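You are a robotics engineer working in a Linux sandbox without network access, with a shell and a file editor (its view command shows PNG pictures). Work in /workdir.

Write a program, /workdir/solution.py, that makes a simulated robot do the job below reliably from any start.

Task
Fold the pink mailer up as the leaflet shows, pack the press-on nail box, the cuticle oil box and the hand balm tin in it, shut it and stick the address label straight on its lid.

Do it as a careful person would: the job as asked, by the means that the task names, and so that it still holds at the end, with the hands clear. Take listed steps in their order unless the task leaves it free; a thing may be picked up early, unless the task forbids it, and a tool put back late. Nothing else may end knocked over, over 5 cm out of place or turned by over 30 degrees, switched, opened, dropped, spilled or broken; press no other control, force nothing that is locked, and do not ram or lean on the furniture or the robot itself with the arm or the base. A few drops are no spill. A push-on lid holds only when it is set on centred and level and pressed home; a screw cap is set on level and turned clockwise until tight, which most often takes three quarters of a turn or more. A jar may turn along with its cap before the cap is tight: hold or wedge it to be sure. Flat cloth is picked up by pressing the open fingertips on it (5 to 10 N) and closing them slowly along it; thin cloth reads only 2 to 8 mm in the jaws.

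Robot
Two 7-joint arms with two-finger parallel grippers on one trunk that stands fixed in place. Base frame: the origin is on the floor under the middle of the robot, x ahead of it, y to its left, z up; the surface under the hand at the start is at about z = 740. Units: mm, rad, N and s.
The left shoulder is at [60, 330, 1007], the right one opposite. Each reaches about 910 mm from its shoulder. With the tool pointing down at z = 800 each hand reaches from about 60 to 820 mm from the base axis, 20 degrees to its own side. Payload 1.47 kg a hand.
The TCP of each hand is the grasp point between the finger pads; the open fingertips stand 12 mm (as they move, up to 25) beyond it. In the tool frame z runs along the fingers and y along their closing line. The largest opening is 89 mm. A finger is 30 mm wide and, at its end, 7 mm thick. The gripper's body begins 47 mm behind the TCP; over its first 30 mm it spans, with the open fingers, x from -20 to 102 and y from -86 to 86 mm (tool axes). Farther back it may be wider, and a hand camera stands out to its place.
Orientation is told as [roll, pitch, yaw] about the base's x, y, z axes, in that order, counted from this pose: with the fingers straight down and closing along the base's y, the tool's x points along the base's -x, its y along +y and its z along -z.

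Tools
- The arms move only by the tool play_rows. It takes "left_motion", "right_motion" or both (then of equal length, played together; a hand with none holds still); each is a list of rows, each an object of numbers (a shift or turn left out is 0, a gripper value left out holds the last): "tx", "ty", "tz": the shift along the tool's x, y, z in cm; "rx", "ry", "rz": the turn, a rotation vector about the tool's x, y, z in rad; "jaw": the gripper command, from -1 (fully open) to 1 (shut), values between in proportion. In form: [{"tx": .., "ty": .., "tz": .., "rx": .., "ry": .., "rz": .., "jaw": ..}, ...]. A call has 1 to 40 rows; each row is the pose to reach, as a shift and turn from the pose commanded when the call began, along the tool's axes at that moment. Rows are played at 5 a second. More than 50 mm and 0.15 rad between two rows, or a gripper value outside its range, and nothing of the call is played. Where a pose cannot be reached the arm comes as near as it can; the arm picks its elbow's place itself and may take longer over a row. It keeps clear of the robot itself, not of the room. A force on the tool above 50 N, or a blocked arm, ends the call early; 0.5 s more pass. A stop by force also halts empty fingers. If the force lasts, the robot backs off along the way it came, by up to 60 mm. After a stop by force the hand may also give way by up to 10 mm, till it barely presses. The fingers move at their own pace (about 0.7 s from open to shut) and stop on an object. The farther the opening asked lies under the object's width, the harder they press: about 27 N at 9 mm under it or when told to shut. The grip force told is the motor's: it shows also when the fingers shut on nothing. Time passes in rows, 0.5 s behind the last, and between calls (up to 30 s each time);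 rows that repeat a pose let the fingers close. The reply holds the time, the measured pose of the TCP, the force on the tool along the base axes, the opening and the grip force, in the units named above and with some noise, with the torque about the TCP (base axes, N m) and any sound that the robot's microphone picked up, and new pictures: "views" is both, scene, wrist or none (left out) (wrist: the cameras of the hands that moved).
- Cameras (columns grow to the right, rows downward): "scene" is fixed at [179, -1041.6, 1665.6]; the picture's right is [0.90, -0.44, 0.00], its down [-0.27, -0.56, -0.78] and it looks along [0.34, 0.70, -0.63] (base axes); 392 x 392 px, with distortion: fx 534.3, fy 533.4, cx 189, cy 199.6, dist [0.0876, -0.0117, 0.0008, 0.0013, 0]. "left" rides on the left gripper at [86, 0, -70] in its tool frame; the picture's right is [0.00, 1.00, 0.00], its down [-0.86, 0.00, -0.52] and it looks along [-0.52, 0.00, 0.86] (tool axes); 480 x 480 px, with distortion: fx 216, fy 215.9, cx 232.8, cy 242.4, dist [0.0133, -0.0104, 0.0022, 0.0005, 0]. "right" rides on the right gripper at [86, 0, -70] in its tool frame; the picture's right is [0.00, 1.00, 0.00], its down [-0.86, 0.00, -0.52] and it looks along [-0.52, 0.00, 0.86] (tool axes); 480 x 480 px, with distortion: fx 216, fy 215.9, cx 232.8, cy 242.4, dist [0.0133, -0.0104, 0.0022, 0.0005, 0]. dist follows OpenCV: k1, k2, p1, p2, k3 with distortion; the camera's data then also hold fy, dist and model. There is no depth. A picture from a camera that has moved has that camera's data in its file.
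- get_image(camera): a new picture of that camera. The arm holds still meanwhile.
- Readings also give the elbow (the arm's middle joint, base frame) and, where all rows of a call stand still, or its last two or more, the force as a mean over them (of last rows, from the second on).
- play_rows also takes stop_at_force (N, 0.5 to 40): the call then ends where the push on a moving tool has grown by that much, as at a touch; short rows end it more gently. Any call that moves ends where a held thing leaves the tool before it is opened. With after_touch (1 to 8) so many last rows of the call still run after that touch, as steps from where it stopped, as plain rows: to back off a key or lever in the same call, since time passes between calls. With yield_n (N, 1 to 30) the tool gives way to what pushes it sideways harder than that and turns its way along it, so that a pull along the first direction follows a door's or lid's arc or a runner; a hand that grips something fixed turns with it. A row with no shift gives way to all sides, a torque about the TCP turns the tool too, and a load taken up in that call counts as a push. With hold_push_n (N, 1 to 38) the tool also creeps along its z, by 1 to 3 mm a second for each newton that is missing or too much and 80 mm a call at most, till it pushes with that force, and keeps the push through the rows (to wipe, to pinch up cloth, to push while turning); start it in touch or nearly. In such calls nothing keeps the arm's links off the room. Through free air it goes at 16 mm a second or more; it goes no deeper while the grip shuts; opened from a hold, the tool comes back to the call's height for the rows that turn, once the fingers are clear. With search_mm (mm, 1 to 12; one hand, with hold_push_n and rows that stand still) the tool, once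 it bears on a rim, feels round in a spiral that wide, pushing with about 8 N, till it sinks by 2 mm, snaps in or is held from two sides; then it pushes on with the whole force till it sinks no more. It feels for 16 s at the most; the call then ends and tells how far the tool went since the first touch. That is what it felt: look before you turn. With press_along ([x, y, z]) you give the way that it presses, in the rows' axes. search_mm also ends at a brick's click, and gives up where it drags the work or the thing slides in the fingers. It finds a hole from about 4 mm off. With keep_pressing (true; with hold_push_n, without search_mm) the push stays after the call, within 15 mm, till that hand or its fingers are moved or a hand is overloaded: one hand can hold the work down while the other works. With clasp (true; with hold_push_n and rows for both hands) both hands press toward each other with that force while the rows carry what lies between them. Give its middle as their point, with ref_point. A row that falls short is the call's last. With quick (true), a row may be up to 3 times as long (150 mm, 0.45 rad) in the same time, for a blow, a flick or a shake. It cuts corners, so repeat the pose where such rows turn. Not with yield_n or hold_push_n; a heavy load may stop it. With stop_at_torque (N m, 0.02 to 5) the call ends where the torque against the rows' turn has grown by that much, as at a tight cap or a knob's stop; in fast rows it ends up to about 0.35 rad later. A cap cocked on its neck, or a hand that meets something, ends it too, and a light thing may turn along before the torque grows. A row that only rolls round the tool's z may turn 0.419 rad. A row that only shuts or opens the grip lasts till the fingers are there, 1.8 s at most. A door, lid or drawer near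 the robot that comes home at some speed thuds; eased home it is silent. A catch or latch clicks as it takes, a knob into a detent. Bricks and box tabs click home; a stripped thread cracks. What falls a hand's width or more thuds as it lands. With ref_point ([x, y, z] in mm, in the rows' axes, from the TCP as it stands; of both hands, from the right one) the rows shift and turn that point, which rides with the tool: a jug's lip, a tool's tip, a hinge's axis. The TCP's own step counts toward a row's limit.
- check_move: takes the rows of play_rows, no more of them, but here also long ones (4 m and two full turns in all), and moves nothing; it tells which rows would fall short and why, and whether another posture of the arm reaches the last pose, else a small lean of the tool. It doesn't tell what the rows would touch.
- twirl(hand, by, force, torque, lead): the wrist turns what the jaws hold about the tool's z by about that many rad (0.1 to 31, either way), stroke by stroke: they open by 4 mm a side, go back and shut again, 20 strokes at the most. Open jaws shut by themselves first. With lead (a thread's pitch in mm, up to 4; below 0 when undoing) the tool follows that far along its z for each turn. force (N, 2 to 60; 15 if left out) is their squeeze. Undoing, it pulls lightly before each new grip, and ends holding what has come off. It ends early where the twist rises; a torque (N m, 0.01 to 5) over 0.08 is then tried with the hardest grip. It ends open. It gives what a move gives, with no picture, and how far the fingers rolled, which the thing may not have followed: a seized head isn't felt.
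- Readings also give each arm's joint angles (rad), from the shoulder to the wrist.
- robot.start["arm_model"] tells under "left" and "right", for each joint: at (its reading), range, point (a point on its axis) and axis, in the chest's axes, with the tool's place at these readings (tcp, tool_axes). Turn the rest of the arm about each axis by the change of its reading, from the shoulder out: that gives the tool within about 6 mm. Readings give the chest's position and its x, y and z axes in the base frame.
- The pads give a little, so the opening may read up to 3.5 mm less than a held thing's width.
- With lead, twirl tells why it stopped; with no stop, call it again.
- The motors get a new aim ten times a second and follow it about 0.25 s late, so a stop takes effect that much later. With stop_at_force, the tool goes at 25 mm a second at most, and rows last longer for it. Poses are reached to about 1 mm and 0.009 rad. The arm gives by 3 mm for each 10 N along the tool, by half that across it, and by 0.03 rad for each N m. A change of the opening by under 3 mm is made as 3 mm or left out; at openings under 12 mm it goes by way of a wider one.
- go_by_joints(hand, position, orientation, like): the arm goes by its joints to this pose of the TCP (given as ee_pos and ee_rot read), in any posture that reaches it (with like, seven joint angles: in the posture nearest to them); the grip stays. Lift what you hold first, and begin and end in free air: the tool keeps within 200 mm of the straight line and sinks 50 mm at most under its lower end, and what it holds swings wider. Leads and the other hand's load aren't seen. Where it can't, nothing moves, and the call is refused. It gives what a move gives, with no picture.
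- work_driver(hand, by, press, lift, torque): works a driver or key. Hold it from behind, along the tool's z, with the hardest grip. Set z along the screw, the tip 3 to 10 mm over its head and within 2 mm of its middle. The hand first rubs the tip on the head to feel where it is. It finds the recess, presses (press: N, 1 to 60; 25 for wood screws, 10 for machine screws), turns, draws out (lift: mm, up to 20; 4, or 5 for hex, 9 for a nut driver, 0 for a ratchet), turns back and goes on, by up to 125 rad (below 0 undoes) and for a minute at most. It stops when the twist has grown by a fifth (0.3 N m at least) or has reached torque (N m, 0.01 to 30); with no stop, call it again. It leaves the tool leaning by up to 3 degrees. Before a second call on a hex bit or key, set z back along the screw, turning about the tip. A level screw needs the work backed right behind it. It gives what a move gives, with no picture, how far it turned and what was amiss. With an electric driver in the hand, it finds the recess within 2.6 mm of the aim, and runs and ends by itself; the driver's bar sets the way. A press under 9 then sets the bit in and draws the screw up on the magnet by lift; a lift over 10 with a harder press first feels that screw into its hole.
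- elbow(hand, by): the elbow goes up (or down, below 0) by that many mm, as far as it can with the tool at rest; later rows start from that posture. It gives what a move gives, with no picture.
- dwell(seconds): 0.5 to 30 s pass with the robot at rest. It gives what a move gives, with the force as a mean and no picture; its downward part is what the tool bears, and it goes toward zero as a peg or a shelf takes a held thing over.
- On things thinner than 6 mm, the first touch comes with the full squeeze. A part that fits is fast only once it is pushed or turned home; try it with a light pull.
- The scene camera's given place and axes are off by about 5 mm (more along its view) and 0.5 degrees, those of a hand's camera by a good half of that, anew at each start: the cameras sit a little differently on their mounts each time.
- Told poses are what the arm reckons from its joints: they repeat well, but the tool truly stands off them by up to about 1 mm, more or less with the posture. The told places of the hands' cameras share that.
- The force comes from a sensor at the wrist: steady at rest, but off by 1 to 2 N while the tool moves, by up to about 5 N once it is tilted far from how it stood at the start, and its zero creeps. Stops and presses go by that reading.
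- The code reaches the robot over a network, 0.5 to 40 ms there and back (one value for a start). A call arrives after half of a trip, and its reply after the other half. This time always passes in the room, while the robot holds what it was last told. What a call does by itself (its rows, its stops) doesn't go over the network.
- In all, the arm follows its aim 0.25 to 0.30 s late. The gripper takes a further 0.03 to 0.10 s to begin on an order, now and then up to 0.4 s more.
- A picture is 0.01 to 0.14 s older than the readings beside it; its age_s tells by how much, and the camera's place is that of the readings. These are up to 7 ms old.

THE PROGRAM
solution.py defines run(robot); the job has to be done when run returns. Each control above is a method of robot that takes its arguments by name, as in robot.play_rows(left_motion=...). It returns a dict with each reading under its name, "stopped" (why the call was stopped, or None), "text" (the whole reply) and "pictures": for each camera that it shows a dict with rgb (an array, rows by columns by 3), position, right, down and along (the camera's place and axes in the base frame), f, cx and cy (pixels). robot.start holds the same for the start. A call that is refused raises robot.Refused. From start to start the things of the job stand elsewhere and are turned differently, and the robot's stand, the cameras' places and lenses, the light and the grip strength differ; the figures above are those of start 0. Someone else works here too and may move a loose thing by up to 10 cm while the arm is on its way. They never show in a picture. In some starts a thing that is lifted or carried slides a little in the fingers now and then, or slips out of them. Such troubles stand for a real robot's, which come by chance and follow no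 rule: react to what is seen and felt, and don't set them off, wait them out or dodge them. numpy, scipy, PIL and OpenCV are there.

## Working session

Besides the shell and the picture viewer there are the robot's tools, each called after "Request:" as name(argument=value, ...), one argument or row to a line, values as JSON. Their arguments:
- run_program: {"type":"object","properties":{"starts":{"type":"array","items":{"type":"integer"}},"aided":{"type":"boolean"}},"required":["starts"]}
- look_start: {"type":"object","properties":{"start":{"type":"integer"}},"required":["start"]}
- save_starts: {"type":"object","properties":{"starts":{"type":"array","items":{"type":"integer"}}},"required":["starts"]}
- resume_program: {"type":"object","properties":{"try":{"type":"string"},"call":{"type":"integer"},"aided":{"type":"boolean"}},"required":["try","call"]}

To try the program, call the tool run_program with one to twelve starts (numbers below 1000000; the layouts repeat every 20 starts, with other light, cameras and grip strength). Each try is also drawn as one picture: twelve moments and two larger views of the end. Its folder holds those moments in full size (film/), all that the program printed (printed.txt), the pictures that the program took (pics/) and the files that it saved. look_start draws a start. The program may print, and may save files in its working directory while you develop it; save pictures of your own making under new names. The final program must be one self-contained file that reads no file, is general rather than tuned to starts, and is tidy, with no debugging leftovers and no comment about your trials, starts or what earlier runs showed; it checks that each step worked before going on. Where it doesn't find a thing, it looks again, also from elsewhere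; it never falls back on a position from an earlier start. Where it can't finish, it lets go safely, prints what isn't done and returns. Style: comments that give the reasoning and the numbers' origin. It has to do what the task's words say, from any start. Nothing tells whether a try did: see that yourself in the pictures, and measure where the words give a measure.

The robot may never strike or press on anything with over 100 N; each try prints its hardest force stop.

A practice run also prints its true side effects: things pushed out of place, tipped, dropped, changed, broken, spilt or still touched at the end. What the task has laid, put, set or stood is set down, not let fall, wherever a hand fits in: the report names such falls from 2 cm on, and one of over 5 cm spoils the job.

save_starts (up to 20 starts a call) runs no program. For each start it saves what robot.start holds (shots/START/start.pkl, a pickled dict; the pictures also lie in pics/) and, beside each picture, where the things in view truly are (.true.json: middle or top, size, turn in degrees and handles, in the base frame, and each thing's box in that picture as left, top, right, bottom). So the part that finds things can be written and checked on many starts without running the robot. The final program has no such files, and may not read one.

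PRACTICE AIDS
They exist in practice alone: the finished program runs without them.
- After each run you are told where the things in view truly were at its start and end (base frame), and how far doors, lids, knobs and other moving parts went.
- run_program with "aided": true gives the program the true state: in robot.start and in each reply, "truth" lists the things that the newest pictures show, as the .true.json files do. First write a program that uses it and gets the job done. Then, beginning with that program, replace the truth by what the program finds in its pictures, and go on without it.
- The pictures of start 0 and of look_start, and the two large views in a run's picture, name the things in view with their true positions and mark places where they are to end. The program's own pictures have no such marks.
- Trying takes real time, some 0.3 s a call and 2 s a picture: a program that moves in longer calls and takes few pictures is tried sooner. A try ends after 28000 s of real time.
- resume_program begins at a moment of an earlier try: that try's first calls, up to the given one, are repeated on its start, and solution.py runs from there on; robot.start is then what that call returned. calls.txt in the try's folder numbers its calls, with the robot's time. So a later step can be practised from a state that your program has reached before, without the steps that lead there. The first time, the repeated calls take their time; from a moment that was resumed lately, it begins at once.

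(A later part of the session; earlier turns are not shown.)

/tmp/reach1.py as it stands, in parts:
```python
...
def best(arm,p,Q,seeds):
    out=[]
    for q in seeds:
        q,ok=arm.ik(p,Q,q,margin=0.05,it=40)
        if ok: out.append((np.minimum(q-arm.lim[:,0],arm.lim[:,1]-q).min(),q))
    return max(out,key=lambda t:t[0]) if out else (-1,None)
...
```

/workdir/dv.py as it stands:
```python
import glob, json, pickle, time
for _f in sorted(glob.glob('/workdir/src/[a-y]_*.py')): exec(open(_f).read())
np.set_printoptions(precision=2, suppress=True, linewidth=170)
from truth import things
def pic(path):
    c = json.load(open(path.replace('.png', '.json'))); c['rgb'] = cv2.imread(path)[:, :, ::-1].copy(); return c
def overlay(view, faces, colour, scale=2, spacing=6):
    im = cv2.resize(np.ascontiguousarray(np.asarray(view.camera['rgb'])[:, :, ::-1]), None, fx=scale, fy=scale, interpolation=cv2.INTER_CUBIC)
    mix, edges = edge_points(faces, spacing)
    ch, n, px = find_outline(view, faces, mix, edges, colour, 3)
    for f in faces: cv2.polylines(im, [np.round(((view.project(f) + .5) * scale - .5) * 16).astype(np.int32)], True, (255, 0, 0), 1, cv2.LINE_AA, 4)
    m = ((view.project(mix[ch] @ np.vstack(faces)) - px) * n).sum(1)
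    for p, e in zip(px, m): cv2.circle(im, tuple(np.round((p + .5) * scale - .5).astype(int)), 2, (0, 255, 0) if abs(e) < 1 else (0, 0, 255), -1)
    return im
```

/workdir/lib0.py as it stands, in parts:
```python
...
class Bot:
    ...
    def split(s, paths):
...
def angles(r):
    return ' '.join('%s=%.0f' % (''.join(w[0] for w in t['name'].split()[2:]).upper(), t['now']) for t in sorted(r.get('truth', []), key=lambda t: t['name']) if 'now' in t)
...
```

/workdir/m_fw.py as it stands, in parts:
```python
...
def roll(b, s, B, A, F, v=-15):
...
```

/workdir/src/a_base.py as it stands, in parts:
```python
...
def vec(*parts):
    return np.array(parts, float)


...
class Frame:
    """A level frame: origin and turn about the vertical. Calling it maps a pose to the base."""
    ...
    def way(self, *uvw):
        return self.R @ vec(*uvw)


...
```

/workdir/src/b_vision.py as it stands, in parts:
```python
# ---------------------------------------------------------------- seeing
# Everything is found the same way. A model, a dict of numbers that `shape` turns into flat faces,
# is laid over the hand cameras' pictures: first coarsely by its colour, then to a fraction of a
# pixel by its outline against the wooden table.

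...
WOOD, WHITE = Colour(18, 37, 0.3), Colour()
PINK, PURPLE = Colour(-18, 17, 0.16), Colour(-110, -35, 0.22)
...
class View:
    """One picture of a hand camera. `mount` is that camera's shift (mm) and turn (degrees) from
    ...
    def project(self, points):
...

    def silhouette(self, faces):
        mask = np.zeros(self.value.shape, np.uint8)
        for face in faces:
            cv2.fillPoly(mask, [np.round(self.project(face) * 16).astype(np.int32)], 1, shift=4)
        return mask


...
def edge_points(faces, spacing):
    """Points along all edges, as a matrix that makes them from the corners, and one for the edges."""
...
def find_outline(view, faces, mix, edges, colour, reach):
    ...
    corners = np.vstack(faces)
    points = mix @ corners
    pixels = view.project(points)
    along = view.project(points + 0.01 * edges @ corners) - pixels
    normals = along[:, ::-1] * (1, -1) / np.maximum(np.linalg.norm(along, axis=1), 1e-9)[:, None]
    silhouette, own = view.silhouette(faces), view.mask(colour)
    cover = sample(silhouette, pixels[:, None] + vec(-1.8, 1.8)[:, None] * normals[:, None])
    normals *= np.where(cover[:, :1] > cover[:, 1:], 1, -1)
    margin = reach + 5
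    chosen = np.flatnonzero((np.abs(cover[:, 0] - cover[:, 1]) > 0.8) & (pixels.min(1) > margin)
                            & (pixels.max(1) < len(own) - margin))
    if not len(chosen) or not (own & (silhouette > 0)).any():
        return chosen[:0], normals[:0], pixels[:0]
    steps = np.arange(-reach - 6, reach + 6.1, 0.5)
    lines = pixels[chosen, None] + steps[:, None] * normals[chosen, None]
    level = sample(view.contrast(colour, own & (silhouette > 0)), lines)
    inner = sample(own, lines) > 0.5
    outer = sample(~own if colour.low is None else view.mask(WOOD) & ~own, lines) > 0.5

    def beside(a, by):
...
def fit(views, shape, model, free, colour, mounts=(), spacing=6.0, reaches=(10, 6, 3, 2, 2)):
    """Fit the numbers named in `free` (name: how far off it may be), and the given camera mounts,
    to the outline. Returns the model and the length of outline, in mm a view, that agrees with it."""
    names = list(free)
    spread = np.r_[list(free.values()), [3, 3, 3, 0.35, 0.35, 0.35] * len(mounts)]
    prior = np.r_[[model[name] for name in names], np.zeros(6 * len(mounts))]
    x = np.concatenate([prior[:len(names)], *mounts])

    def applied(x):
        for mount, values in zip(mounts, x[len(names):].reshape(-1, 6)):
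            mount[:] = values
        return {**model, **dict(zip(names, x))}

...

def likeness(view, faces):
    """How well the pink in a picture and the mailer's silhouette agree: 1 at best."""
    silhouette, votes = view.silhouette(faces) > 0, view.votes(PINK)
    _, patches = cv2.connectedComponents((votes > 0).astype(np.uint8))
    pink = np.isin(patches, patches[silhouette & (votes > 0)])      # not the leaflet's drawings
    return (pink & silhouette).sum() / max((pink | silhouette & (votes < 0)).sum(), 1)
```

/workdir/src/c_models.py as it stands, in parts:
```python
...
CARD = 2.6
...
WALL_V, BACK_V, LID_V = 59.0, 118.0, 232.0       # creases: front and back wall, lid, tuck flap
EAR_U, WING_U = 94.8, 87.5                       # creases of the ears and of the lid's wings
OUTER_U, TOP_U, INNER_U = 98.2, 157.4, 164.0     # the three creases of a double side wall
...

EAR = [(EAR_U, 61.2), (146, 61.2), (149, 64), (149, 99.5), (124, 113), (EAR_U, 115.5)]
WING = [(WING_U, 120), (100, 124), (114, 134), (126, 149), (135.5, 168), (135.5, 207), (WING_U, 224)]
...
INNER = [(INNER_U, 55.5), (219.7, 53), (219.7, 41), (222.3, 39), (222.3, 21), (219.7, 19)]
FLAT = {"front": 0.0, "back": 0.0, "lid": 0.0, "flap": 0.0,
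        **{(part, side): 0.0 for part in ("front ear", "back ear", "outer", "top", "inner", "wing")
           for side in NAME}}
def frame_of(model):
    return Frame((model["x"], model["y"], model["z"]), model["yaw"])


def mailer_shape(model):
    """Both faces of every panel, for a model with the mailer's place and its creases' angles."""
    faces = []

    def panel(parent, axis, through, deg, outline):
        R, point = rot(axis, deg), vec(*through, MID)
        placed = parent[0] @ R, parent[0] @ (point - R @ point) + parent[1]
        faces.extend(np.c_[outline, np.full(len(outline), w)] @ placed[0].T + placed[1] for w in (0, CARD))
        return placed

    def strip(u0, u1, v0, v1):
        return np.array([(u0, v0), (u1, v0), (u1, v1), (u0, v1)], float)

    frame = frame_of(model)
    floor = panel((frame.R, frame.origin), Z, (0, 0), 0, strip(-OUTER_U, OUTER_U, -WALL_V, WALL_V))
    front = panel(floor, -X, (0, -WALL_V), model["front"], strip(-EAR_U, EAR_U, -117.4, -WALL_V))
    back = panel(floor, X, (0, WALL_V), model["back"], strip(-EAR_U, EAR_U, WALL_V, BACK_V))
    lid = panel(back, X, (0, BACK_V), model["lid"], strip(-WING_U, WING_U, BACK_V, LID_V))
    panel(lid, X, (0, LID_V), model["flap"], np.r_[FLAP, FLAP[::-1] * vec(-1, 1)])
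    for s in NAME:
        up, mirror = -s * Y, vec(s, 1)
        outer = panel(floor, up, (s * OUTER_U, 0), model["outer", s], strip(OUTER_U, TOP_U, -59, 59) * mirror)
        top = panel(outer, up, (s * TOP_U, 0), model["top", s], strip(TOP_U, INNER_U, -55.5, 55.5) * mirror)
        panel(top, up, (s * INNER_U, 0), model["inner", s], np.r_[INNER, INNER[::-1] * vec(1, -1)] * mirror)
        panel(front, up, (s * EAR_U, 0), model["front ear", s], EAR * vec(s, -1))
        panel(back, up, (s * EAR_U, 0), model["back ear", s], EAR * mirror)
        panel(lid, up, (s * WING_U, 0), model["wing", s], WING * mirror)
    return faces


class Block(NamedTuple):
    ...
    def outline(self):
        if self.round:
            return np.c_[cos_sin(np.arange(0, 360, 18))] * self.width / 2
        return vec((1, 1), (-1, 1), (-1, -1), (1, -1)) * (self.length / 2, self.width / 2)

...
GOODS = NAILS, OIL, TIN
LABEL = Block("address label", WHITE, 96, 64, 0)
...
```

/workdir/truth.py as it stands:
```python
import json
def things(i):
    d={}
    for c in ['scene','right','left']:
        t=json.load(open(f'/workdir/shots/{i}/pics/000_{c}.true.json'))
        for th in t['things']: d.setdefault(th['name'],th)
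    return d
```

Request:
run_program(
  starts=[0,5,7,10],
  aided=true,
)

```text
start 0: the program ran to its end; ended at 17 s after 30 calls; force stops 0; side effects: none; picture: runs/060_start0/film.png
truly, at the start (base frame, mm): pink mailer middle [543.0, -113.0, 741.0], turned -74.0 degrees; press-on nail box middle [511.0, 213.0, 748.0], turned -100.0 degrees; pink mailer inside top [546.0, -112.0, 743.0], turned -74.0 degrees; cuticle oil box middle [623.0, 210.0, 750.0], turned 48.0 degrees; hand balm tin middle [696.0, 126.0, 749.0], turned -86.0 degrees; address label middle [532.0, -436.0, 815.0], turned -99.0 degrees; pink mailer right outer wall middle [579.0, -236.0, 741.0], turned to -0.0 degrees (shut 90.0, open 0.0); pink mailer right front ear middle [493.0, -254.0, 741.0], turned to -0.0 degrees (shut 90.0, open 0.0); pink mailer right wall top middle [588.0, -267.0, 741.0], turned to 0.0 degrees (shut 90.0, open 0.0); pink mailer right inner wall middle [597.0, -298.0, 741.0], turned to 0.0 degrees (shut 90.0, open 0.0); pink mailer right back ear middle [660.0, -205.0, 741.0], turned to 0.0 degrees (shut 90.0, open 0.0); pink mailer front wall middle [458.0, -138.0, 741.0], turned to 0.0 degrees (shut 90.0, open 0.0); label feeder middle [583.0, -443.0, 777.0], turned -99.0 degrees; pink mailer back wall middle [628.0, -88.0, 741.0], turned to -0.0 degrees (shut 90.0, open 0.0); pink mailer left inner wall middle [488.0, 72.0, 741.0], turned to 0.0 degrees (shut 90.0, open 0.0); pink mailer left wall top middle [497.0, 41.0, 741.0], turned to 0.0 degrees (shut 90.0, open 0.0)
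truly, at the end (base frame, mm): pink mailer middle [543.0, -113.0, 741.0], turned -74.0 degrees; press-on nail box middle [511.0, 213.0, 748.0], turned -100.0 degrees; pink mailer inside top [546.0, -112.0, 743.0], turned -74.0 degrees; cuticle oil box middle [623.0, 210.0, 750.0], turned 48.0 degrees; hand balm tin middle [696.0, 126.0, 749.0], turned -86.0 degrees; address label middle [532.0, -436.0, 815.0], turned -99.0 degrees; pink mailer right outer wall middle [579.0, -236.0, 741.0], turned to -0.0 degrees (shut 90.0, open 0.0); pink mailer left back ear middle [592.0, 28.0, 741.0], turned to 0.0 degrees (shut 90.0, open 0.0); pink mailer left outer wall middle [507.0, 10.0, 741.0], turned to -0.0 degrees (shut 90.0, open 0.0); pink mailer right wall top middle [588.0, -267.0, 741.0], turned to 0.0 degrees (shut 90.0, open 0.0); pink mailer right front ear middle [493.0, -254.0, 741.0], turned to -0.0 degrees (shut 90.0, open 0.0); pink mailer left wall top middle [497.0, 41.0, 741.0], turned to 0.0 degrees (shut 90.0, open 0.0); pink mailer right inner wall middle [597.0, -298.0, 741.0], turned to 0.0 degrees (shut 90.0, open 0.0); pink mailer left inner wall middle [488.0, 72.0, 741.0], turned to 0.0 degrees (shut 90.0, open 0.0); pink mailer right back ear middle [660.0, -205.0, 741.0], turned to 0.0 degrees (shut 90.0, open 0.0); pink mailer back wall middle [628.0, -88.0, 741.0], turned to -0.0 degrees (shut 90.0, open 0.0)
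truly, parts that move: pink mailer right outer wall turns from 90 (shut) to 0 (open) degrees: -0 at the start, -0 to -0 on the way, -0 at the end; pink mailer right front ear turns from 90 (shut) to 0 (open) degrees: -0 at the start, -0 to -0 on the way, -0 at the end; pink mailer right wall top turns from 90 (shut) to 0 (open) degrees: 0 at the start, 0 to 0 on the way, 0 at the end; pink mailer right inner wall turns from 90 (shut) to 0 (open) degrees: 0 at the start, 0 to 0 on the way, 0 at the end; pink mailer right back ear turns from 90 (shut) to 0 (open) degrees: 0 at the start, 0 to 0 on the way, 0 at the end; pink mailer front wall turns from 90 (shut) to 0 (open) degrees: 0 at the start, 0 to 0 on the way, 0 at the end; pink mailer back wall turns from 90 (shut) to 0 (open) degrees: -0 at the start, -0 to -0 on the way, -0 at the end; pink mailer left inner wall turns from 90 (shut) to 0 (open) degrees: 0 at the start, 0 to 0 on the way, 0 at the end

start 5: the program ran to its end; ended at 26 s after 31 calls; force stops 0; side effects: none; picture: runs/060_start5/film.png
truly, at the start (base frame, mm): pink mailer middle [541.0, 91.0, 741.0], turned -83.0 degrees; press-on nail box middle [512.0, 423.0, 748.0], turned 52.0 degrees; pink mailer inside top [545.0, 91.0, 743.0], turned -83.0 degrees; cuticle oil box middle [616.0, 423.0, 750.0], turned 5.0 degrees; hand balm tin middle [719.0, 356.0, 749.0], turned -84.0 degrees; address label middle [590.0, -250.0, 815.0], turned -82.0 degrees; pink mailer right front ear middle [468.0, -39.0, 741.0], turned to -0.0 degrees (shut 90.0, open 0.0); pink mailer right wall top middle [559.0, -69.0, 741.0], turned to 0.0 degrees (shut 90.0, open 0.0); pink mailer right inner wall middle [563.0, -101.0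, 741.0], turned to 0.0 degrees (shut 90.0, open 0.0); pink mailer right outer wall middle [555.0, -36.0, 741.0], turned to -0.0 degrees (shut 90.0, open 0.0); pink mailer front wall middle [453.0, 81.0, 741.0], turned to 0.0 degrees (shut 90.0, open 0.0); label feeder middle [641.0, -242.0, 777.0], turned -82.0 degrees; pink mailer right back ear middle [641.0, -20.0, 741.0], turned to 0.0 degrees (shut 90.0, open 0.0); pink mailer left inner wall middle [519.0, 283.0, 741.0], turned to 0.0 degrees (shut 90.0, open 0.0); pink mailer left wall top middle [523.0, 251.0, 741.0], turned to 0.0 degrees (shut 90.0, open 0.0); pink mailer back wall middle [629.0, 101.0, 741.0], turned to -0.0 degrees (shut 90.0, open 0.0)
truly, at the end (base frame, mm): pink mailer middle [541.0, 91.0, 741.0], turned -83.0 degrees; press-on nail box middle [512.0, 423.0, 748.0], turned 52.0 degrees; pink mailer inside top [545.0, 91.0, 743.0], turned -83.0 degrees; cuticle oil box middle [616.0, 423.0, 750.0], turned 5.0 degrees; hand balm tin middle [719.0, 356.0, 749.0], turned -84.0 degrees; address label middle [590.0, -250.0, 815.0], turned -82.0 degrees; pink mailer right outer wall middle [555.0, -36.0, 741.0], turned to -0.0 degrees (shut 90.0, open 0.0); pink mailer left outer wall middle [526.0, 218.0, 741.0], turned to -0.0 degrees (shut 90.0, open 0.0); pink mailer right wall top middle [559.0, -69.0, 741.0], turned to 0.0 degrees (shut 90.0, open 0.0); pink mailer left back ear middle [614.0, 221.0, 741.0], turned to 0.0 degrees (shut 90.0, open 0.0); pink mailer left wall top middle [523.0, 251.0, 741.0], turned to 0.0 degrees (shut 90.0, open 0.0); pink mailer right back ear middle [641.0, -20.0, 741.0], turned to 0.0 degrees (shut 90.0, open 0.0); pink mailer right inner wall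 middle [563.0, -101.0, 741.0], turned to 0.0 degrees (shut 90.0, open 0.0); pink mailer left inner wall middle [519.0, 283.0, 741.0], turned to 0.0 degrees (shut 90.0, open 0.0); pink mailer right front ear middle [468.0, -39.0, 741.0], turned to -0.0 degrees (shut 90.0, open 0.0); pink mailer left front ear middle [440.0, 201.0, 741.0], turned to -0.0 degrees (shut 90.0, open 0.0)
truly, parts that move: pink mailer right front ear turns from 90 (shut) to 0 (open) degrees: -0 at the start, -0 to -0 on the way, -0 at the end; pink mailer right wall top turns from 90 (shut) to 0 (open) degrees: 0 at the start, 0 to 0 on the way, 0 at the end; pink mailer right inner wall turns from 90 (shut) to 0 (open) degrees: 0 at the start, 0 to 0 on the way, 0 at the end; pink mailer right outer wall turns from 90 (shut) to 0 (open) degrees: -0 at the start, -0 to -0 on the way, -0 at the end; pink mailer front wall turns from 90 (shut) to 0 (open) degrees: 0 at the start, 0 to 0 on the way, 0 at the end; pink mailer right back ear turns from 90 (shut) to 0 (open) degrees: 0 at the start, 0 to 0 on the way, 0 at the end; pink mailer left inner wall turns from 90 (shut) to 0 (open) degrees: 0 at the start, 0 to 0 on the way, 0 at the end; pink mailer left wall top turns from 90 (shut) to 0 (open) degrees: 0 at the start, 0 to 0 on the way, 0 at the end

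start 7: the program ran to its end; ended at 19 s after 30 calls; force stops 0; side effects: none; picture: runs/060_start7/film.png
truly, at the start (base frame, mm): pink mailer middle [506.0, 24.0, 741.0], turned -70.0 degrees; press-on nail box middle [443.0, 340.0, 748.0], turned -18.0 degrees; pink mailer inside top [510.0, 26.0, 743.0], turned -70.0 degrees; cuticle oil box middle [549.0, 312.0, 750.0], turned 112.0 degrees; hand balm tin middle [639.0, 301.0, 749.0], turned -82.0 degrees; address label middle [531.0, -294.0, 815.0], turned -85.0 degrees; pink mailer right front ear middle [466.0, -120.0, 741.0], turned to -0.0 degrees (shut 90.0, open 0.0); pink mailer front wall middle [423.0, -7.0, 741.0], turned to 0.0 degrees (shut 90.0, open 0.0); pink mailer right outer wall middle [551.0, -96.0, 741.0], turned to -0.0 degrees (shut 90.0, open 0.0); pink mailer right wall top middle [562.0, -127.0, 741.0], turned to 0.0 degrees (shut 90.0, open 0.0); pink mailer right inner wall middle [573.0, -157.0, 741.0], turned to 0.0 degrees (shut 90.0, open 0.0); pink mailer right back ear middle [630.0, -59.0, 741.0], turned to 0.0 degrees (shut 90.0, open 0.0); pink mailer back wall middle [589.0, 55.0, 741.0], turned to -0.0 degrees (shut 90.0, open 0.0); pink mailer left front ear middle [382.0, 107.0, 741.0], turned to -0.0 degrees (shut 90.0, open 0.0); pink mailer left inner wall middle [439.0, 205.0, 741.0], turned to 0.0 degrees (shut 90.0, open 0.0); label feeder middle [582.0, -290.0, 777.0], turned -85.0 degrees
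truly, at the end (base frame, mm): pink mailer middle [506.0, 24.0, 741.0], turned -70.0 degrees; press-on nail box middle [443.0, 340.0, 748.0], turned -18.0 degrees; pink mailer inside top [510.0, 26.0, 743.0], turned -70.0 degrees; cuticle oil box middle [549.0, 312.0, 750.0], turned 112.0 degrees; hand balm tin middle [639.0, 301.0, 749.0], turned -82.0 degrees; address label middle [531.0, -294.0, 815.0], turned -85.0 degrees; pink mailer right outer wall middle [551.0, -96.0, 741.0], turned to -0.0 degrees (shut 90.0, open 0.0); pink mailer left back ear middle [546.0, 168.0, 741.0], turned to 0.0 degrees (shut 90.0, open 0.0); pink mailer right wall top middle [562.0, -127.0, 741.0], turned to 0.0 degrees (shut 90.0, open 0.0); pink mailer right inner wall middle [573.0, -157.0, 741.0], turned to 0.0 degrees (shut 90.0, open 0.0); pink mailer left outer wall middle [462.0, 144.0, 741.0], turned to -0.0 degrees (shut 90.0, open 0.0); pink mailer right front ear middle [466.0, -120.0, 741.0], turned to -0.0 degrees (shut 90.0, open 0.0); pink mailer right back ear middle [630.0, -59.0, 741.0], turned to 0.0 degrees (shut 90.0, open 0.0); pink mailer back wall middle [589.0, 55.0, 741.0], turned to -0.0 degrees (shut 90.0, open 0.0); pink mailer left lid wing middle [634.0, 187.0, 741.0], turned to 0.0 degrees (shut 90.0, open 0.0); pink mailer left wall top middle [450.0, 175.0, 741.0], turned to 0.0 degrees (shut 90.0, open 0.0)
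truly, parts that move: pink mailer right front ear turns from 90 (shut) to 0 (open) degrees: -0 at the start, -0 to -0 on the way, -0 at the end; pink mailer front wall turns from 90 (shut) to 0 (open) degrees: 0 at the start, 0 to 0 on the way, 0 at the end; pink mailer right outer wall turns from 90 (shut) to 0 (open) degrees: -0 at the start, -0 to -0 on the way, -0 at the end; pink mailer right wall top turns from 90 (shut) to 0 (open) degrees: 0 at the start, 0 to 0 on the way, 0 at the end; pink mailer right inner wall turns from 90 (shut) to 0 (open) degrees: 0 at the start, 0 to 0 on the way, 0 at the end; pink mailer right back ear turns from 90 (shut) to 0 (open) degrees: 0 at the start, 0 to 0 on the way, 0 at the end; pink mailer back wall turns from 90 (shut) to 0 (open) degrees: -0 at the start, -0 to -0 on the way, -0 at the end; pink mailer left front ear turns from 90 (shut) to 0 (open) degrees: -0 at the start, -0 to -0 on the way, -0 at the end

start 10: the program ran to its end; ended at 17 s after 30 calls; force stops 0; side effects: none; picture: runs/060_start10/film.png
truly, at the start (base frame, mm): pink mailer middle [592.0, -117.0, 741.0], turned -112.0 degrees; press-on nail box middle [588.0, 176.0, 748.0], turned -103.0 degrees; pink mailer inside top [596.0, -118.0, 743.0], turned -112.0 degrees; cuticle oil box middle [664.0, 184.0, 750.0], turned -82.0 degrees; hand balm tin middle [737.0, 145.0, 749.0], turned -86.0 degrees; address label middle [656.0, -427.0, 815.0], turned -103.0 degrees; pink mailer right inner wall middle [520.0, -296.0, 741.0], turned to 0.0 degrees (shut 90.0, open 0.0); pink mailer right wall top middle [532.0, -266.0, 741.0], turned to 0.0 degrees (shut 90.0, open 0.0); pink mailer right back ear middle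 [627.0, -262.0, 741.0], turned to 0.0 degrees (shut 90.0, open 0.0); pink mailer right outer wall middle [544.0, -236.0, 741.0], turned to -0.0 degrees (shut 90.0, open 0.0); label feeder middle [706.0, -438.0, 777.0], turned -103.0 degrees; pink mailer left front ear middle [557.0, 28.0, 741.0], turned to -0.0 degrees (shut 90.0, open 0.0); pink mailer right lid wing middle [715.0, -284.0, 741.0], turned to 0.0 degrees (shut 90.0, open 0.0); pink mailer right front ear middle [466.0, -196.0, 741.0], turned to -0.0 degrees (shut 90.0, open 0.0); pink mailer front wall middle [510.0, -84.0, 741.0], turned to 0.0 degrees (shut 90.0, open 0.0); pink mailer back wall middle [674.0, -150.0, 741.0], turned to -0.0 degrees (shut 90.0, open 0.0)
truly, at the end (base frame, mm): pink mailer middle [592.0, -117.0, 741.0], turned -112.0 degrees; press-on nail box middle [588.0, 176.0, 748.0], turned -103.0 degrees; pink mailer inside top [596.0, -118.0, 743.0], turned -112.0 degrees; cuticle oil box middle [664.0, 184.0, 750.0], turned -82.0 degrees; hand balm tin middle [737.0, 145.0, 749.0], turned -86.0 degrees; address label middle [656.0, -427.0, 815.0], turned -103.0 degrees; pink mailer right outer wall middle [544.0, -236.0, 741.0], turned to -0.0 degrees (shut 90.0, open 0.0); pink mailer left front ear middle [557.0, 28.0, 741.0], turned to -0.0 degrees (shut 90.0, open 0.0); pink mailer right wall top middle [532.0, -266.0, 741.0], turned to 0.0 degrees (shut 90.0, open 0.0); pink mailer right back ear middle [627.0, -262.0, 741.0], turned to 0.0 degrees (shut 90.0, open 0.0); pink mailer left outer wall middle [640.0, 2.0, 741.0], turned to -0.0 degrees (shut 90.0, open 0.0); pink mailer right inner wall middle [520.0, -296.0, 741.0], turned to 0.0 degrees (shut 90.0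, open 0.0); pink mailer front wall middle [510.0, -84.0, 741.0], turned to 0.0 degrees (shut 90.0, open 0.0); pink mailer left wall top middle [652.0, 32.0, 741.0], turned to 0.0 degrees (shut 90.0, open 0.0); pink mailer right front ear middle [466.0, -196.0, 741.0], turned to -0.0 degrees (shut 90.0, open 0.0); pink mailer left inner wall middle [664.0, 62.0, 741.0], turned to 0.0 degrees (shut 90.0, open 0.0)
truly, parts that move: pink mailer right inner wall turns from 90 (shut) to 0 (open) degrees: 0 at the start, 0 to 0 on the way, 0 at the end; pink mailer right wall top turns from 90 (shut) to 0 (open) degrees: 0 at the start, 0 to 0 on the way, 0 at the end; pink mailer right back ear turns from 90 (shut) to 0 (open) degrees: 0 at the start, 0 to 0 on the way, 0 at the end; pink mailer right outer wall turns from 90 (shut) to 0 (open) degrees: -0 at the start, -0 to -0 on the way, -0 at the end; pink mailer left front ear turns from 90 (shut) to 0 (open) degrees: -0 at the start, -0 to -0 on the way, -0 at the end; pink mailer right lid wing turns from 90 (shut) to 0 (open) degrees: 0 at the start, 0 to 0 on the way, 0 at the end; pink mailer right front ear turns from 90 (shut) to 0 (open) degrees: -0 at the start, -0 to -0 on the way, -0 at the end; pink mailer front wall turns from 90 (shut) to 0 (open) degrees: 0 at the start, 0 to 0 on the way, 0 at the end
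```

```bash
cd /workdir; cat > /tmp/t3.py <<'E'
exec(open('/workdir/dv.py').read())
for run in sorted(glob.glob('runs/060_*')):
    fs=sorted(f for f in glob.glob(run+'/pics/*.png') if 'scene' not in f)[2:]
    for k in range(0,len(fs),4):
        for j in (0,1):
            a,b=pic(fs[k+j]),pic(fs[k+j+2])
            g=lambda c:cv2.cvtColor(c['rgb'],cv2.COLOR_RGB2GRAY)
            p=cv2.goodFeaturesToTrack(g(a)[:240],60,0.05,15); q,st,_=cv2.calcOpticalFlowPyrLK(g(a),g(b),p,None)
            print('%.2f dp %.2f dR %.2f flow %.2f'%(a['age_s'],np.linalg.norm(np.array(a['position'])-b['position']),np.degrees(np.linalg.norm(np.array(a['right'])-b['right'])),np.median(np.linalg.norm((q-p)[:,0],axis=1))),end=' | ')
        print()
    break
E
python3 /tmp/t3.py
```

```text
0.04 dp 1.08 dR 0.15 flow 0.53 | 0.02 dp 0.37 dR 0.10 flow 0.56 | 
0.02 dp 0.52 dR 0.18 flow 0.71 | 0.03 dp 0.37 dR 0.12 flow 0.45 | 
0.05 dp 0.70 dR 0.14 flow 0.50 | 0.04 dp 0.41 dR 0.15 flow 0.70 | 
0.05 dp 0.28 dR 0.17 flow 0.68 | 0.03 dp 0.17 dR 0.10 flow 0.38 | 
0.03 dp 0.54 dR 0.07 flow 0.25 | 0.03 dp 0.62 dR 0.10 flow 0.65 | 
```

```bash
cd /workdir; cat > /tmp/t4.py <<'E'
import warnings; warnings.simplefilter('ignore')
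exec(open('/workdir/dv.py').read())
import sys
POW=0; BIAS=0
_c=View.contrast; _fo=find_outline
def contrast(self,colour,region):
    c=_c(self,colour,region)
    return c if colour.low is None else c*(200/(self.value+10))**POW
View.contrast=contrast
def find_outline(*a):
    ch,n,px=_fo(*a); return ch,n,px-BIAS*n
D={}
for run in sorted(glob.glob('runs/060_*')):
    fs=sorted(f for f in glob.glob(run+'/pics/*.png') if 'scene' not in f); D[int(run.split('start')[1])]=fs
def test(settled,show=False):
    allm=[];allg=[];sds=[];outs=[]
    for i,fs in D.items():
        use=fs[:2]+[f for k,f in enumerate(fs[2:]) if (k//2)%2==settled]
        M={'left':np.zeros(6),'right':np.zeros(6)}; views=[View(pic(f),M['left' if 'left' in f else 'right']) for f in use]
        T=things(i); t=T['pink mailer']; m={**FLAT,'x':t['centre'][0],'y':t['centre'][1],'z':740,'yaw':t['yaw']}
        m,ag=fit(views,mailer_shape,m,dict(x=10,y=10,z=3,yaw=5),PINK,list(M.values()))
        faces=mailer_shape(m); mix,edges=edge_points(faces,4); C=np.vstack(faces); E=[]
        for v in views:
            ch,n,px=find_outline(v,faces,mix,edges,PINK,3); e=-((v.project(mix[ch]@C)-px)*n).sum(1); E+=list(e[np.abs(e)<2])
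            m1,ag=fit([v],mailer_shape,m,dict(x=5,y=5,yaw=3),PINK,reaches=(3,2))
            if ag>400: allm.append([m1['x']-m['x'],m1['y']-m['y']])
            for g in GOODS+(LABEL,):
                t=T[g.name]; g0=dict(x=t['centre'][0],y=t['centre'][1],z=815.3 if g is LABEL else 740,yaw=t['yaw'])
                g1,ag=fit([v],g.shape,g0,dict(x=10,y=10,yaw=10),g.colour,spacing=4,reaches=(4,2,2))
                if ag>2.2*g.length: allg.append([g1['x']-g0['x'],g1['y']-g0['y']])
        sds.append(np.std(E)); outs.append(np.mean(E)); t=T['pink mailer']
        if show: print(i,np.round([m['x']-t['centre'][0],m['y']-t['centre'][1],m['z']-740,m['yaw']-t['yaw']],1),M)
    print('settled',settled,'pow',POW,'bias',BIAS,'sd',np.round(sds,2),'out',np.round(outs,2),'single-view rms',np.sqrt(np.mean(np.square(allm),0)),'goods rms',np.sqrt(np.mean(np.square(allg),0)),len(allg))
test(0); test(1,True)
for POW,BIAS in ((0,0.6),(0.5,0),(1,0),(0.5,0.4),(1,0.3)): test(1)
E
python3 /tmp/t4.py
```

```text
settled 0 pow 0 bias 0 sd [0.66 0.61 0.85 0.63] out [0.32 0.24 0.47 0.3 ] single-view rms [0.57 1.54] goods rms [1.97 2.68] 88
0 [0.  0.  0.1 0.2] {'left': array([-0.68, -0.76, -1.35, -0.05, -0.22, -0.02]), 'right': array([-0.74, -0.34,  0.21,  0.33, -0.32,  0.42])}
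10 [-1.4 -0.4  2.4  0.1] {'left': array([-0.27, -1.88, -3.06,  0.26, -0.12,  0.13]), 'right': array([-0.57, -1.73, -2.  , -0.05, -0.23,  0.13])}
5 [-1.8 -1.1  2.3 -0.4] {'left': array([-2.15, -0.42,  1.94,  0.31,  0.14,  0.12]), 'right': array([ 1.49,  2.85, -2.22, -0.17, -0.68,  0.81])}
7 [-1.   0.3  2.6  0.5] {'left': array([ 0.08, -3.27, -7.52, -0.01, -0.07,  0.38]), 'right': array([ 1.23, -1.6 ,  1.02,  0.02, -0.25,  0.18])}
settled 1 pow 0 bias 0 sd [0.65 0.59 0.82 0.6 ] out [0.32 0.23 0.41 0.28] single-view rms [0.52 1.62] goods rms [1.96 2.68] 89
settled 1 pow 0 bias 0.6 sd [0.56 0.52 0.78 0.53] out [0.08 0.03 0.31 0.02] single-view rms [0.29 1.01] goods rms [2.28 2.96] 87
settled 1 pow 0.5 bias 0 sd [0.66 0.6  0.84 0.61] out [0.33 0.24 0.43 0.31] single-view rms [0.54 1.66] goods rms [2.12 2.83] 89
settled 1 pow 1 bias 0 sd [0.68 0.61 0.85 0.62] out [0.35 0.26 0.44 0.34] single-view rms [0.56 1.69] goods rms [2.28 2.97] 89
settled 1 pow 0.5 bias 0.4 sd [0.58 0.52 0.8  0.52] out [0.19 0.11 0.39 0.14] single-view rms [0.37 1.21] goods rms [2.29 2.98] 87
settled 1 pow 1 bias 0.3 sd [0.6  0.54 0.83 0.55] out [0.24 0.16 0.44 0.21] single-view rms [0.42 1.33] goods rms [2.45 3.09] 88
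```

```bash
cd /workdir; cat > /tmp/t5.py <<'E'
import warnings; warnings.simplefilter('ignore')
exec(open('/workdir/dv.py').read())
from scipy.optimize import least_squares
D={}
for run in sorted(glob.glob('runs/060_*')):
    fs=sorted(f for f in glob.glob(run+'/pics/*.png') if 'scene' not in f); D[int(run.split('start')[1])]=fs
rows=[]; K=[]
for n,(i,fs) in enumerate(D.items()):
    use=fs[:2]+[f for k,f in enumerate(fs[2:]) if (k//2)%2==1]
    M={'left':np.zeros(6),'right':np.zeros(6)}; views=[View(pic(f),M['left' if 'left' in f else 'right']) for f in use]
    T=things(i); t=T['pink mailer']; m={**FLAT,'x':t['centre'][0],'y':t['centre'][1],'z':740,'yaw':t['yaw']}
    m,ag=fit(views,mailer_shape,m,dict(x=10,y=10,z=3,yaw=5),PINK,list(M.values()))
    F=frame_of(m); faces=mailer_shape(m); mix,edges=edge_points(faces,3); C=np.vstack(faces); P=(mix@C-F.origin)@F.R; Ed=(edges@C)@F.R
    obs=[]
    for v,f in zip(views,use):
        ch,nn,px=find_outline(v,faces,mix,edges,PINK,4); e=-((v.project(mix[ch]@C)-px)*nn).sum(1); ok=np.abs(e)<3
        N=np.cross(Ed[ch],Z); N/=np.linalg.norm(N,axis=1)[:,None]
        sgn=np.sign(((v.project(F.origin+(P[ch]+N)@F.R.T)-v.project(mix[ch]@C))*nn).sum(1)); N*=sgn[:,None]
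        obs.append((v,'left' in f,P[ch][ok],N[ok],nn[ok],px[ok]))
    K.append((i,t,m,M,obs))
def group(P,N):
    u,v=np.abs(P[:,0]),P[:,1]; nu=np.abs(N[:,0])>0.9; nv=np.abs(N[:,1])>0.9; g=np.full(len(P),-1)
    for k,s in enumerate([(u>222)&nu,(u>219)&(u<220)&nu,(u>164)&(u<219)&nv,(u>98)&(u<158)&(np.abs(v)<60)&nv,(np.abs(u-149)<.1),(u>95)&(u<124)&(np.abs(np.abs(v)-114)<2),(u>124)&(u<148.9)&(np.abs(np.abs(v)-106)<8),(v<-117),np.abs(u-135.5)<.1,(v>207)&(v<225)&(u>88),(v>120)&(v<168)&(u>100),np.abs(u-82)<.1,v>282.6,(v>268)&(v<282.6)]): g[s&(g<0)]=k
    return g
names='tab innerend innerside outerside earend earside earcorner FW wingend wingback wingfront flapside flapend flapcorner'.split()
G=[[group(o[2],o[3]) for o in k[4]] for k in K]; nG=len(names)
def res(x,full=False):
    off=np.r_[x[:nG],0]; th,bot,fs,k1=x[nG:nG+4]; out=[]; pri=[x[:nG]/3,[th/2,bot/2,fs/0.02,k1/.02]]; info=[]
    for n,(i,t,m,M,obs) in enumerate(K):
        y=x[nG+4+n*17:][:17]; F=Frame((t['centre'][0]+y[0],t['centre'][1]+y[1],740),t['yaw']+y[2]); pri+=[y[:3]/.7,y[3:15]/([3,3,3,.3,.3,.3]*2)]
        for (v,left,P,N,nn,px),g in zip(obs,G[n]):
            v.mount=y[3:9] if left else y[9:15]; top=P[:,2]>1
            Q=P+N*(off[g]+bot*~top)[:,None]+np.outer(top*th,Z); p=v.project(F.origin+Q@F.R.T); c=vec(v.camera['cx'],v.camera['cy']); r2=(((p-c)/216)**2).sum(1,keepdims=True)
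            p=c+(p-c)*(1+fs*FS+k1*r2*FS)
            e=((px-p)*nn).sum(1)-y[15+left]; out.append(e*(g>=0)); info.append((n,left,px,nn,e,g))
    return info if full else np.r_[np.concatenate(out)*0.5,np.concatenate(pri)*2]
for FS in (0,1):
    r=least_squares(res,np.zeros(nG+4+17*len(K)),loss='soft_l1',f_scale=0.3,x_scale='jac',max_nfev=25); x=r.x
    print(dict(zip(names,x[:nG].round(2).tolist())),'thick,bottom,f,k1',x[nG:nG+4].round(4).tolist())
    for n,k in enumerate(K): print(k[0],x[nG+4+n*17:][:17])
    I=res(x,True); print('sd',[round(float(np.concatenate([e[g>=0] for n1,l,px,nn,e,g in I if n1==n and l==left]).std()),2) for n in range(len(K)) for left in (1,0)])
    print('per view mean',np.array([e[g>=0].mean() for n1,l,px,nn,e,g in I if (g>=0).any()]).round(1))
E
time python3 /tmp/t5.py
```

```text
{'tab': 1.6, 'innerend': 1.53, 'innerside': 0.68, 'outerside': 1.3, 'earend': 1.01, 'earside': 0.86, 'earcorner': 1.11, 'FW': 0.61, 'wingend': 1.55, 'wingback': 2.08, 'wingfront': 0.18, 'flapside': 0.66, 'flapend': 2.98, 'flapcorner': 0.37} thick,bottom,f,k1 [-2.3793, 0.0398, 0.0, 0.0]
0 [ 0.54 -0.14  0.27 -0.88 -0.54 -0.58 -0.07 -0.27  0.14 -0.97 -0.05  1.51  0.35 -0.24  0.34  0.22  0.06]
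10 [-0.46 -0.14 -0.05 -0.17 -0.66 -4.23  0.22 -0.19  0.26 -1.29 -0.09 -3.07 -0.01 -0.01 -0.06  0.03  0.08]
5 [-1.22 -0.37 -0.33 -2.4  -0.69  2.04  0.15  0.07  0.3   1.11  4.27 -1.64 -0.09 -0.58  0.72  0.62  0.65]
7 [-0.81  0.25  0.55 -0.05 -1.36 -9.21  0.01 -0.11  0.49  1.2   0.36 -0.24  0.06 -0.23  0.14  0.07 -0.04]
sd [0.3, 0.33, 0.27, 0.3, 0.48, 0.56, 0.34, 0.32]
per view mean [ 0.   0.1 -0.1  0.   0.1  0.1 -0.  -0.1  0.1  0.  -0.  -0.1  0.1  0.1  0.  -0.   0.1 -0.  -0.1 -0.   0.  -0.  -0.1 -0.  -0.2 -0.  -0.   0.   0.2 -0.1 -0.1 -0.   0.1
 -0.  -0.   0.   0.1  0.1 -0.2 -0.  -0.  -0.   0.1 -0.  -0.  -0.  -0.  -0. ]
{'tab': 1.72, 'innerend': 1.65, 'innerside': 0.79, 'outerside': 1.41, 'earend': 1.08, 'earside': 0.97, 'earcorner': 1.23, 'FW': 0.73, 'wingend': 1.6, 'wingback': 2.18, 'wingfront': 0.21, 'flapside': 0.71, 'flapend': 3.01, 'flapcorner': 0.41} thick,bottom,f,k1 [-2.3989, 0.0341, 0.0023, 0.0006]
0 [ 0.55 -0.14  0.28 -0.94 -0.58  0.25 -0.07 -0.26  0.14 -0.96 -0.11  2.41  0.35 -0.24  0.35  0.18  0.  ]
10 [-0.41 -0.14 -0.07 -0.22 -0.69 -3.29  0.22 -0.18  0.26 -1.25 -0.16 -2.18 -0.01 -0.02 -0.07 -0.01  0.03]
5 [-1.21 -0.39 -0.33 -2.51 -0.68  2.92  0.15  0.08  0.3   1.16  4.25 -0.81 -0.09 -0.59  0.72  0.56  0.6 ]
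7 [-0.8   0.26  0.56 -0.15 -1.44 -8.4  -0.01 -0.09  0.5   1.22  0.27  0.66  0.05 -0.23  0.14  0.02 -0.11]
sd [0.29, 0.33, 0.27, 0.3, 0.49, 0.56, 0.34, 0.31]
per view mean [ 0.   0.1 -0.   0.   0.1  0.1 -0.  -0.1  0.1  0.  -0.  -0.1  0.1  0.1  0.  -0.   0.1 -0.  -0.1 -0.   0.  -0.  -0.1 -0.  -0.2 -0.1 -0.   0.   0.2 -0.1 -0.1 -0.   0.2
 -0.  -0.   0.   0.1  0.1 -0.2 -0.  -0.  -0.   0.1 -0.  -0.  -0.  -0.  -0. ]
real	0m37.103s
user	0m38.331s
sys	0m0.752s
```

```bash
cd /workdir; python3 - <<'E'
s=open('src/c_models.py').read()
a=s.index('EAR = [('); b=s.index('FLAT = {')
s=s[:a]+'''EAR = [(EAR_U, 61.2), (147, 61.2), (150, 64), (150, 100.3), (124.5, 113.9), (EAR_U, 116.3)]
WING = [(WING_U, 120), (100, 124), (114, 134), (126.3, 149), (137, 168), (137, 208.7), (WING_U, 226)]
FLAP = [(82.6, LID_V), (82.6, 268), (77, 278.5), (66, 285.5)]
INNER = [(INNER_U, 56.2), (221.3, 53.7), (221.3, 41), (224, 39), (224, 21), (221.3, 19)]
'''+s[b:]
s=s.replace('''    """Both faces of every panel, for a model with the mailer's place and its creases' angles."""''','''    """Both faces of every panel, for a model with the mailer's place and its creases' angles. The
    cut edges are left out: they show the brown flutes and pass for the table."""''')
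s=s.replace('''        faces.extend(np.c_[outline, np.full(len(outline), w)] @ placed[0].T + placed[1] for w in (0, CARD))
''','''        turn = int(np.sign(cv2.contourArea(np.float32(outline), oriented=True)))
        for w, corners in ((0, outline[::-turn]), (CARD, outline[::turn])):
            faces.append(np.c_[corners, np.full(len(corners), w)] @ placed[0].T + placed[1])
''')
s=s.replace("-117.4, -WALL_V","-BACK_V, -WALL_V").replace("strip(OUTER_U, TOP_U, -59, 59)","strip(OUTER_U, TOP_U, -60.3, 60.3)").replace("strip(TOP_U, INNER_U, -55.5, 55.5)","strip(TOP_U, INNER_U, -56.2, 56.2)")
open('src/c_models.py','w').write(s)

s=open('src/b_vision.py').read()
s=s.replace('''# Everything is found the same way. A model, a dict of numbers that `shape` turns into flat faces,
# is laid over''','''# Everything is found the same way. A model, a dict of numbers that `shape` turns into flat faces
# (corners counter-clockwise as seen from outside),
# is laid over''')
s=s.replace('''    def silhouette(self, faces):
        mask = np.zeros(self.value.shape, np.uint8)
        for face in faces:
''','''    def sees(self, face):
        return np.cross(face, np.roll(face, -1, 0)).sum(0) @ (self.position - face[0]) > 0

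    def silhouette(self, faces):
        mask = np.zeros(self.value.shape, np.uint8)
        for face in filter(self.sees, faces):
''')
s=s.replace('''    margin = reach + 5
    chosen = np.flatnonzero((np.abs(cover[:, 0] - cover[:, 1]) > 0.8) & (pixels.min(1) > margin)
                            & (pixels.max(1) < len(own) - margin))
''','''    in_sight = mix @ np.repeat([view.sees(face) for face in faces], [len(face) for face in faces]) > 0.5
    in_sight &= (pixels.min(1) > reach + 5) & (pixels.max(1) < len(own) - reach - 5)
    chosen = np.flatnonzero(in_sight & (np.abs(cover[:, 0] - cover[:, 1]) > 0.8))
''')
s=s.replace("[3, 3, 3, 0.35, 0.35, 0.35]","[2, 2, 4, 0.3, 0.3, 0.3]")
a=s.index('def likeness(')
s=s[:a]+'''def likeness(views, faces, colour):
    """How well a silhouette and the patch of that colour under it agree: 1 at best. Walls in deep
    shade take on the table's colour, so only wood in the light counts against it."""
    both = either = 0
    for view in views:
        silhouette, own, wood = view.silhouette(faces) > 0, view.mask(colour), view.mask(WOOD)
        _, patches = cv2.connectedComponents(own.astype(np.uint8))
        own = np.isin(patches, patches[silhouette & own])
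        lit = wood & (view.value > 0.75 * np.median(np.append(view.value[wood], 0)))
        both, either = both + (own & silhouette).sum(), either + (own | silhouette & lit).sum()
    return both / max(either, 1)
'''
open('src/b_vision.py','w').write(s)
E
sed -i 's/^for POW,BIAS in .*/for POW,BIAS in ((0,0.3),(0.5,0),(0.5,0.3)): test(1)/; s/dict(x=10,y=10,z=3,yaw=5)/dict(x=10,y=10,z=1,yaw=5)/' /tmp/t4.py; python3 /tmp/t4.py
```

```text
settled 0 pow 0 bias 0 sd [0.35 0.32 0.62 0.37] out [0.08 0.04 0.3  0.03] single-view rms [0.33 0.76] goods rms [1.68 1.91] 78
0 [ 0.5 -0.3 -0.5  0.2] {'left': array([-0.92, -1.28,  0.86, -0.04, -0.25,  0.11]), 'right': array([-1.1 , -1.17,  2.54,  0.29, -0.22,  0.35])}
10 [-0.5 -0.1 -0.2 -0. ] {'left': array([-0.25, -1.67, -2.63,  0.23, -0.18,  0.25]), 'right': array([-1.28, -1.21, -1.27, -0.01, -0.02, -0.04])}
5 [-1.6 -0.3  0.1 -0.4] {'left': array([-1.95, -2.02,  2.44,  0.05,  0.05,  0.22]), 'right': array([ 0.73,  2.73, -0.95, -0.19, -0.55,  0.77])}
7 [-0.8  0.2 -0.1  0.5] {'left': array([-0.01, -2.4 , -7.23,  0.04, -0.1 ,  0.46]), 'right': array([ 1.01, -0.84,  1.44,  0.05, -0.2 ,  0.14])}
settled 1 pow 0 bias 0 sd [0.33 0.3  0.63 0.34] out [0.07 0.03 0.31 0.01] single-view rms [0.27 0.77] goods rms [1.7  1.88] 78
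settled 1 pow 0 bias 0.3 sd [0.33 0.31 0.57 0.36] out [-0.06 -0.09  0.18 -0.13] single-view rms [0.26 0.69] goods rms [2.32 2.45] 74
settled 1 pow 0.5 bias 0 sd [0.33 0.29 0.64 0.34] out [0.09 0.05 0.32 0.04] single-view rms [0.28 0.79] goods rms [1.98 2.52] 79
settled 1 pow 0.5 bias 0.3 sd [0.32 0.3  0.57 0.35] out [-0.03 -0.07  0.2  -0.1 ] single-view rms [0.25 0.69] goods rms [3.14 3.2 ] 71
```

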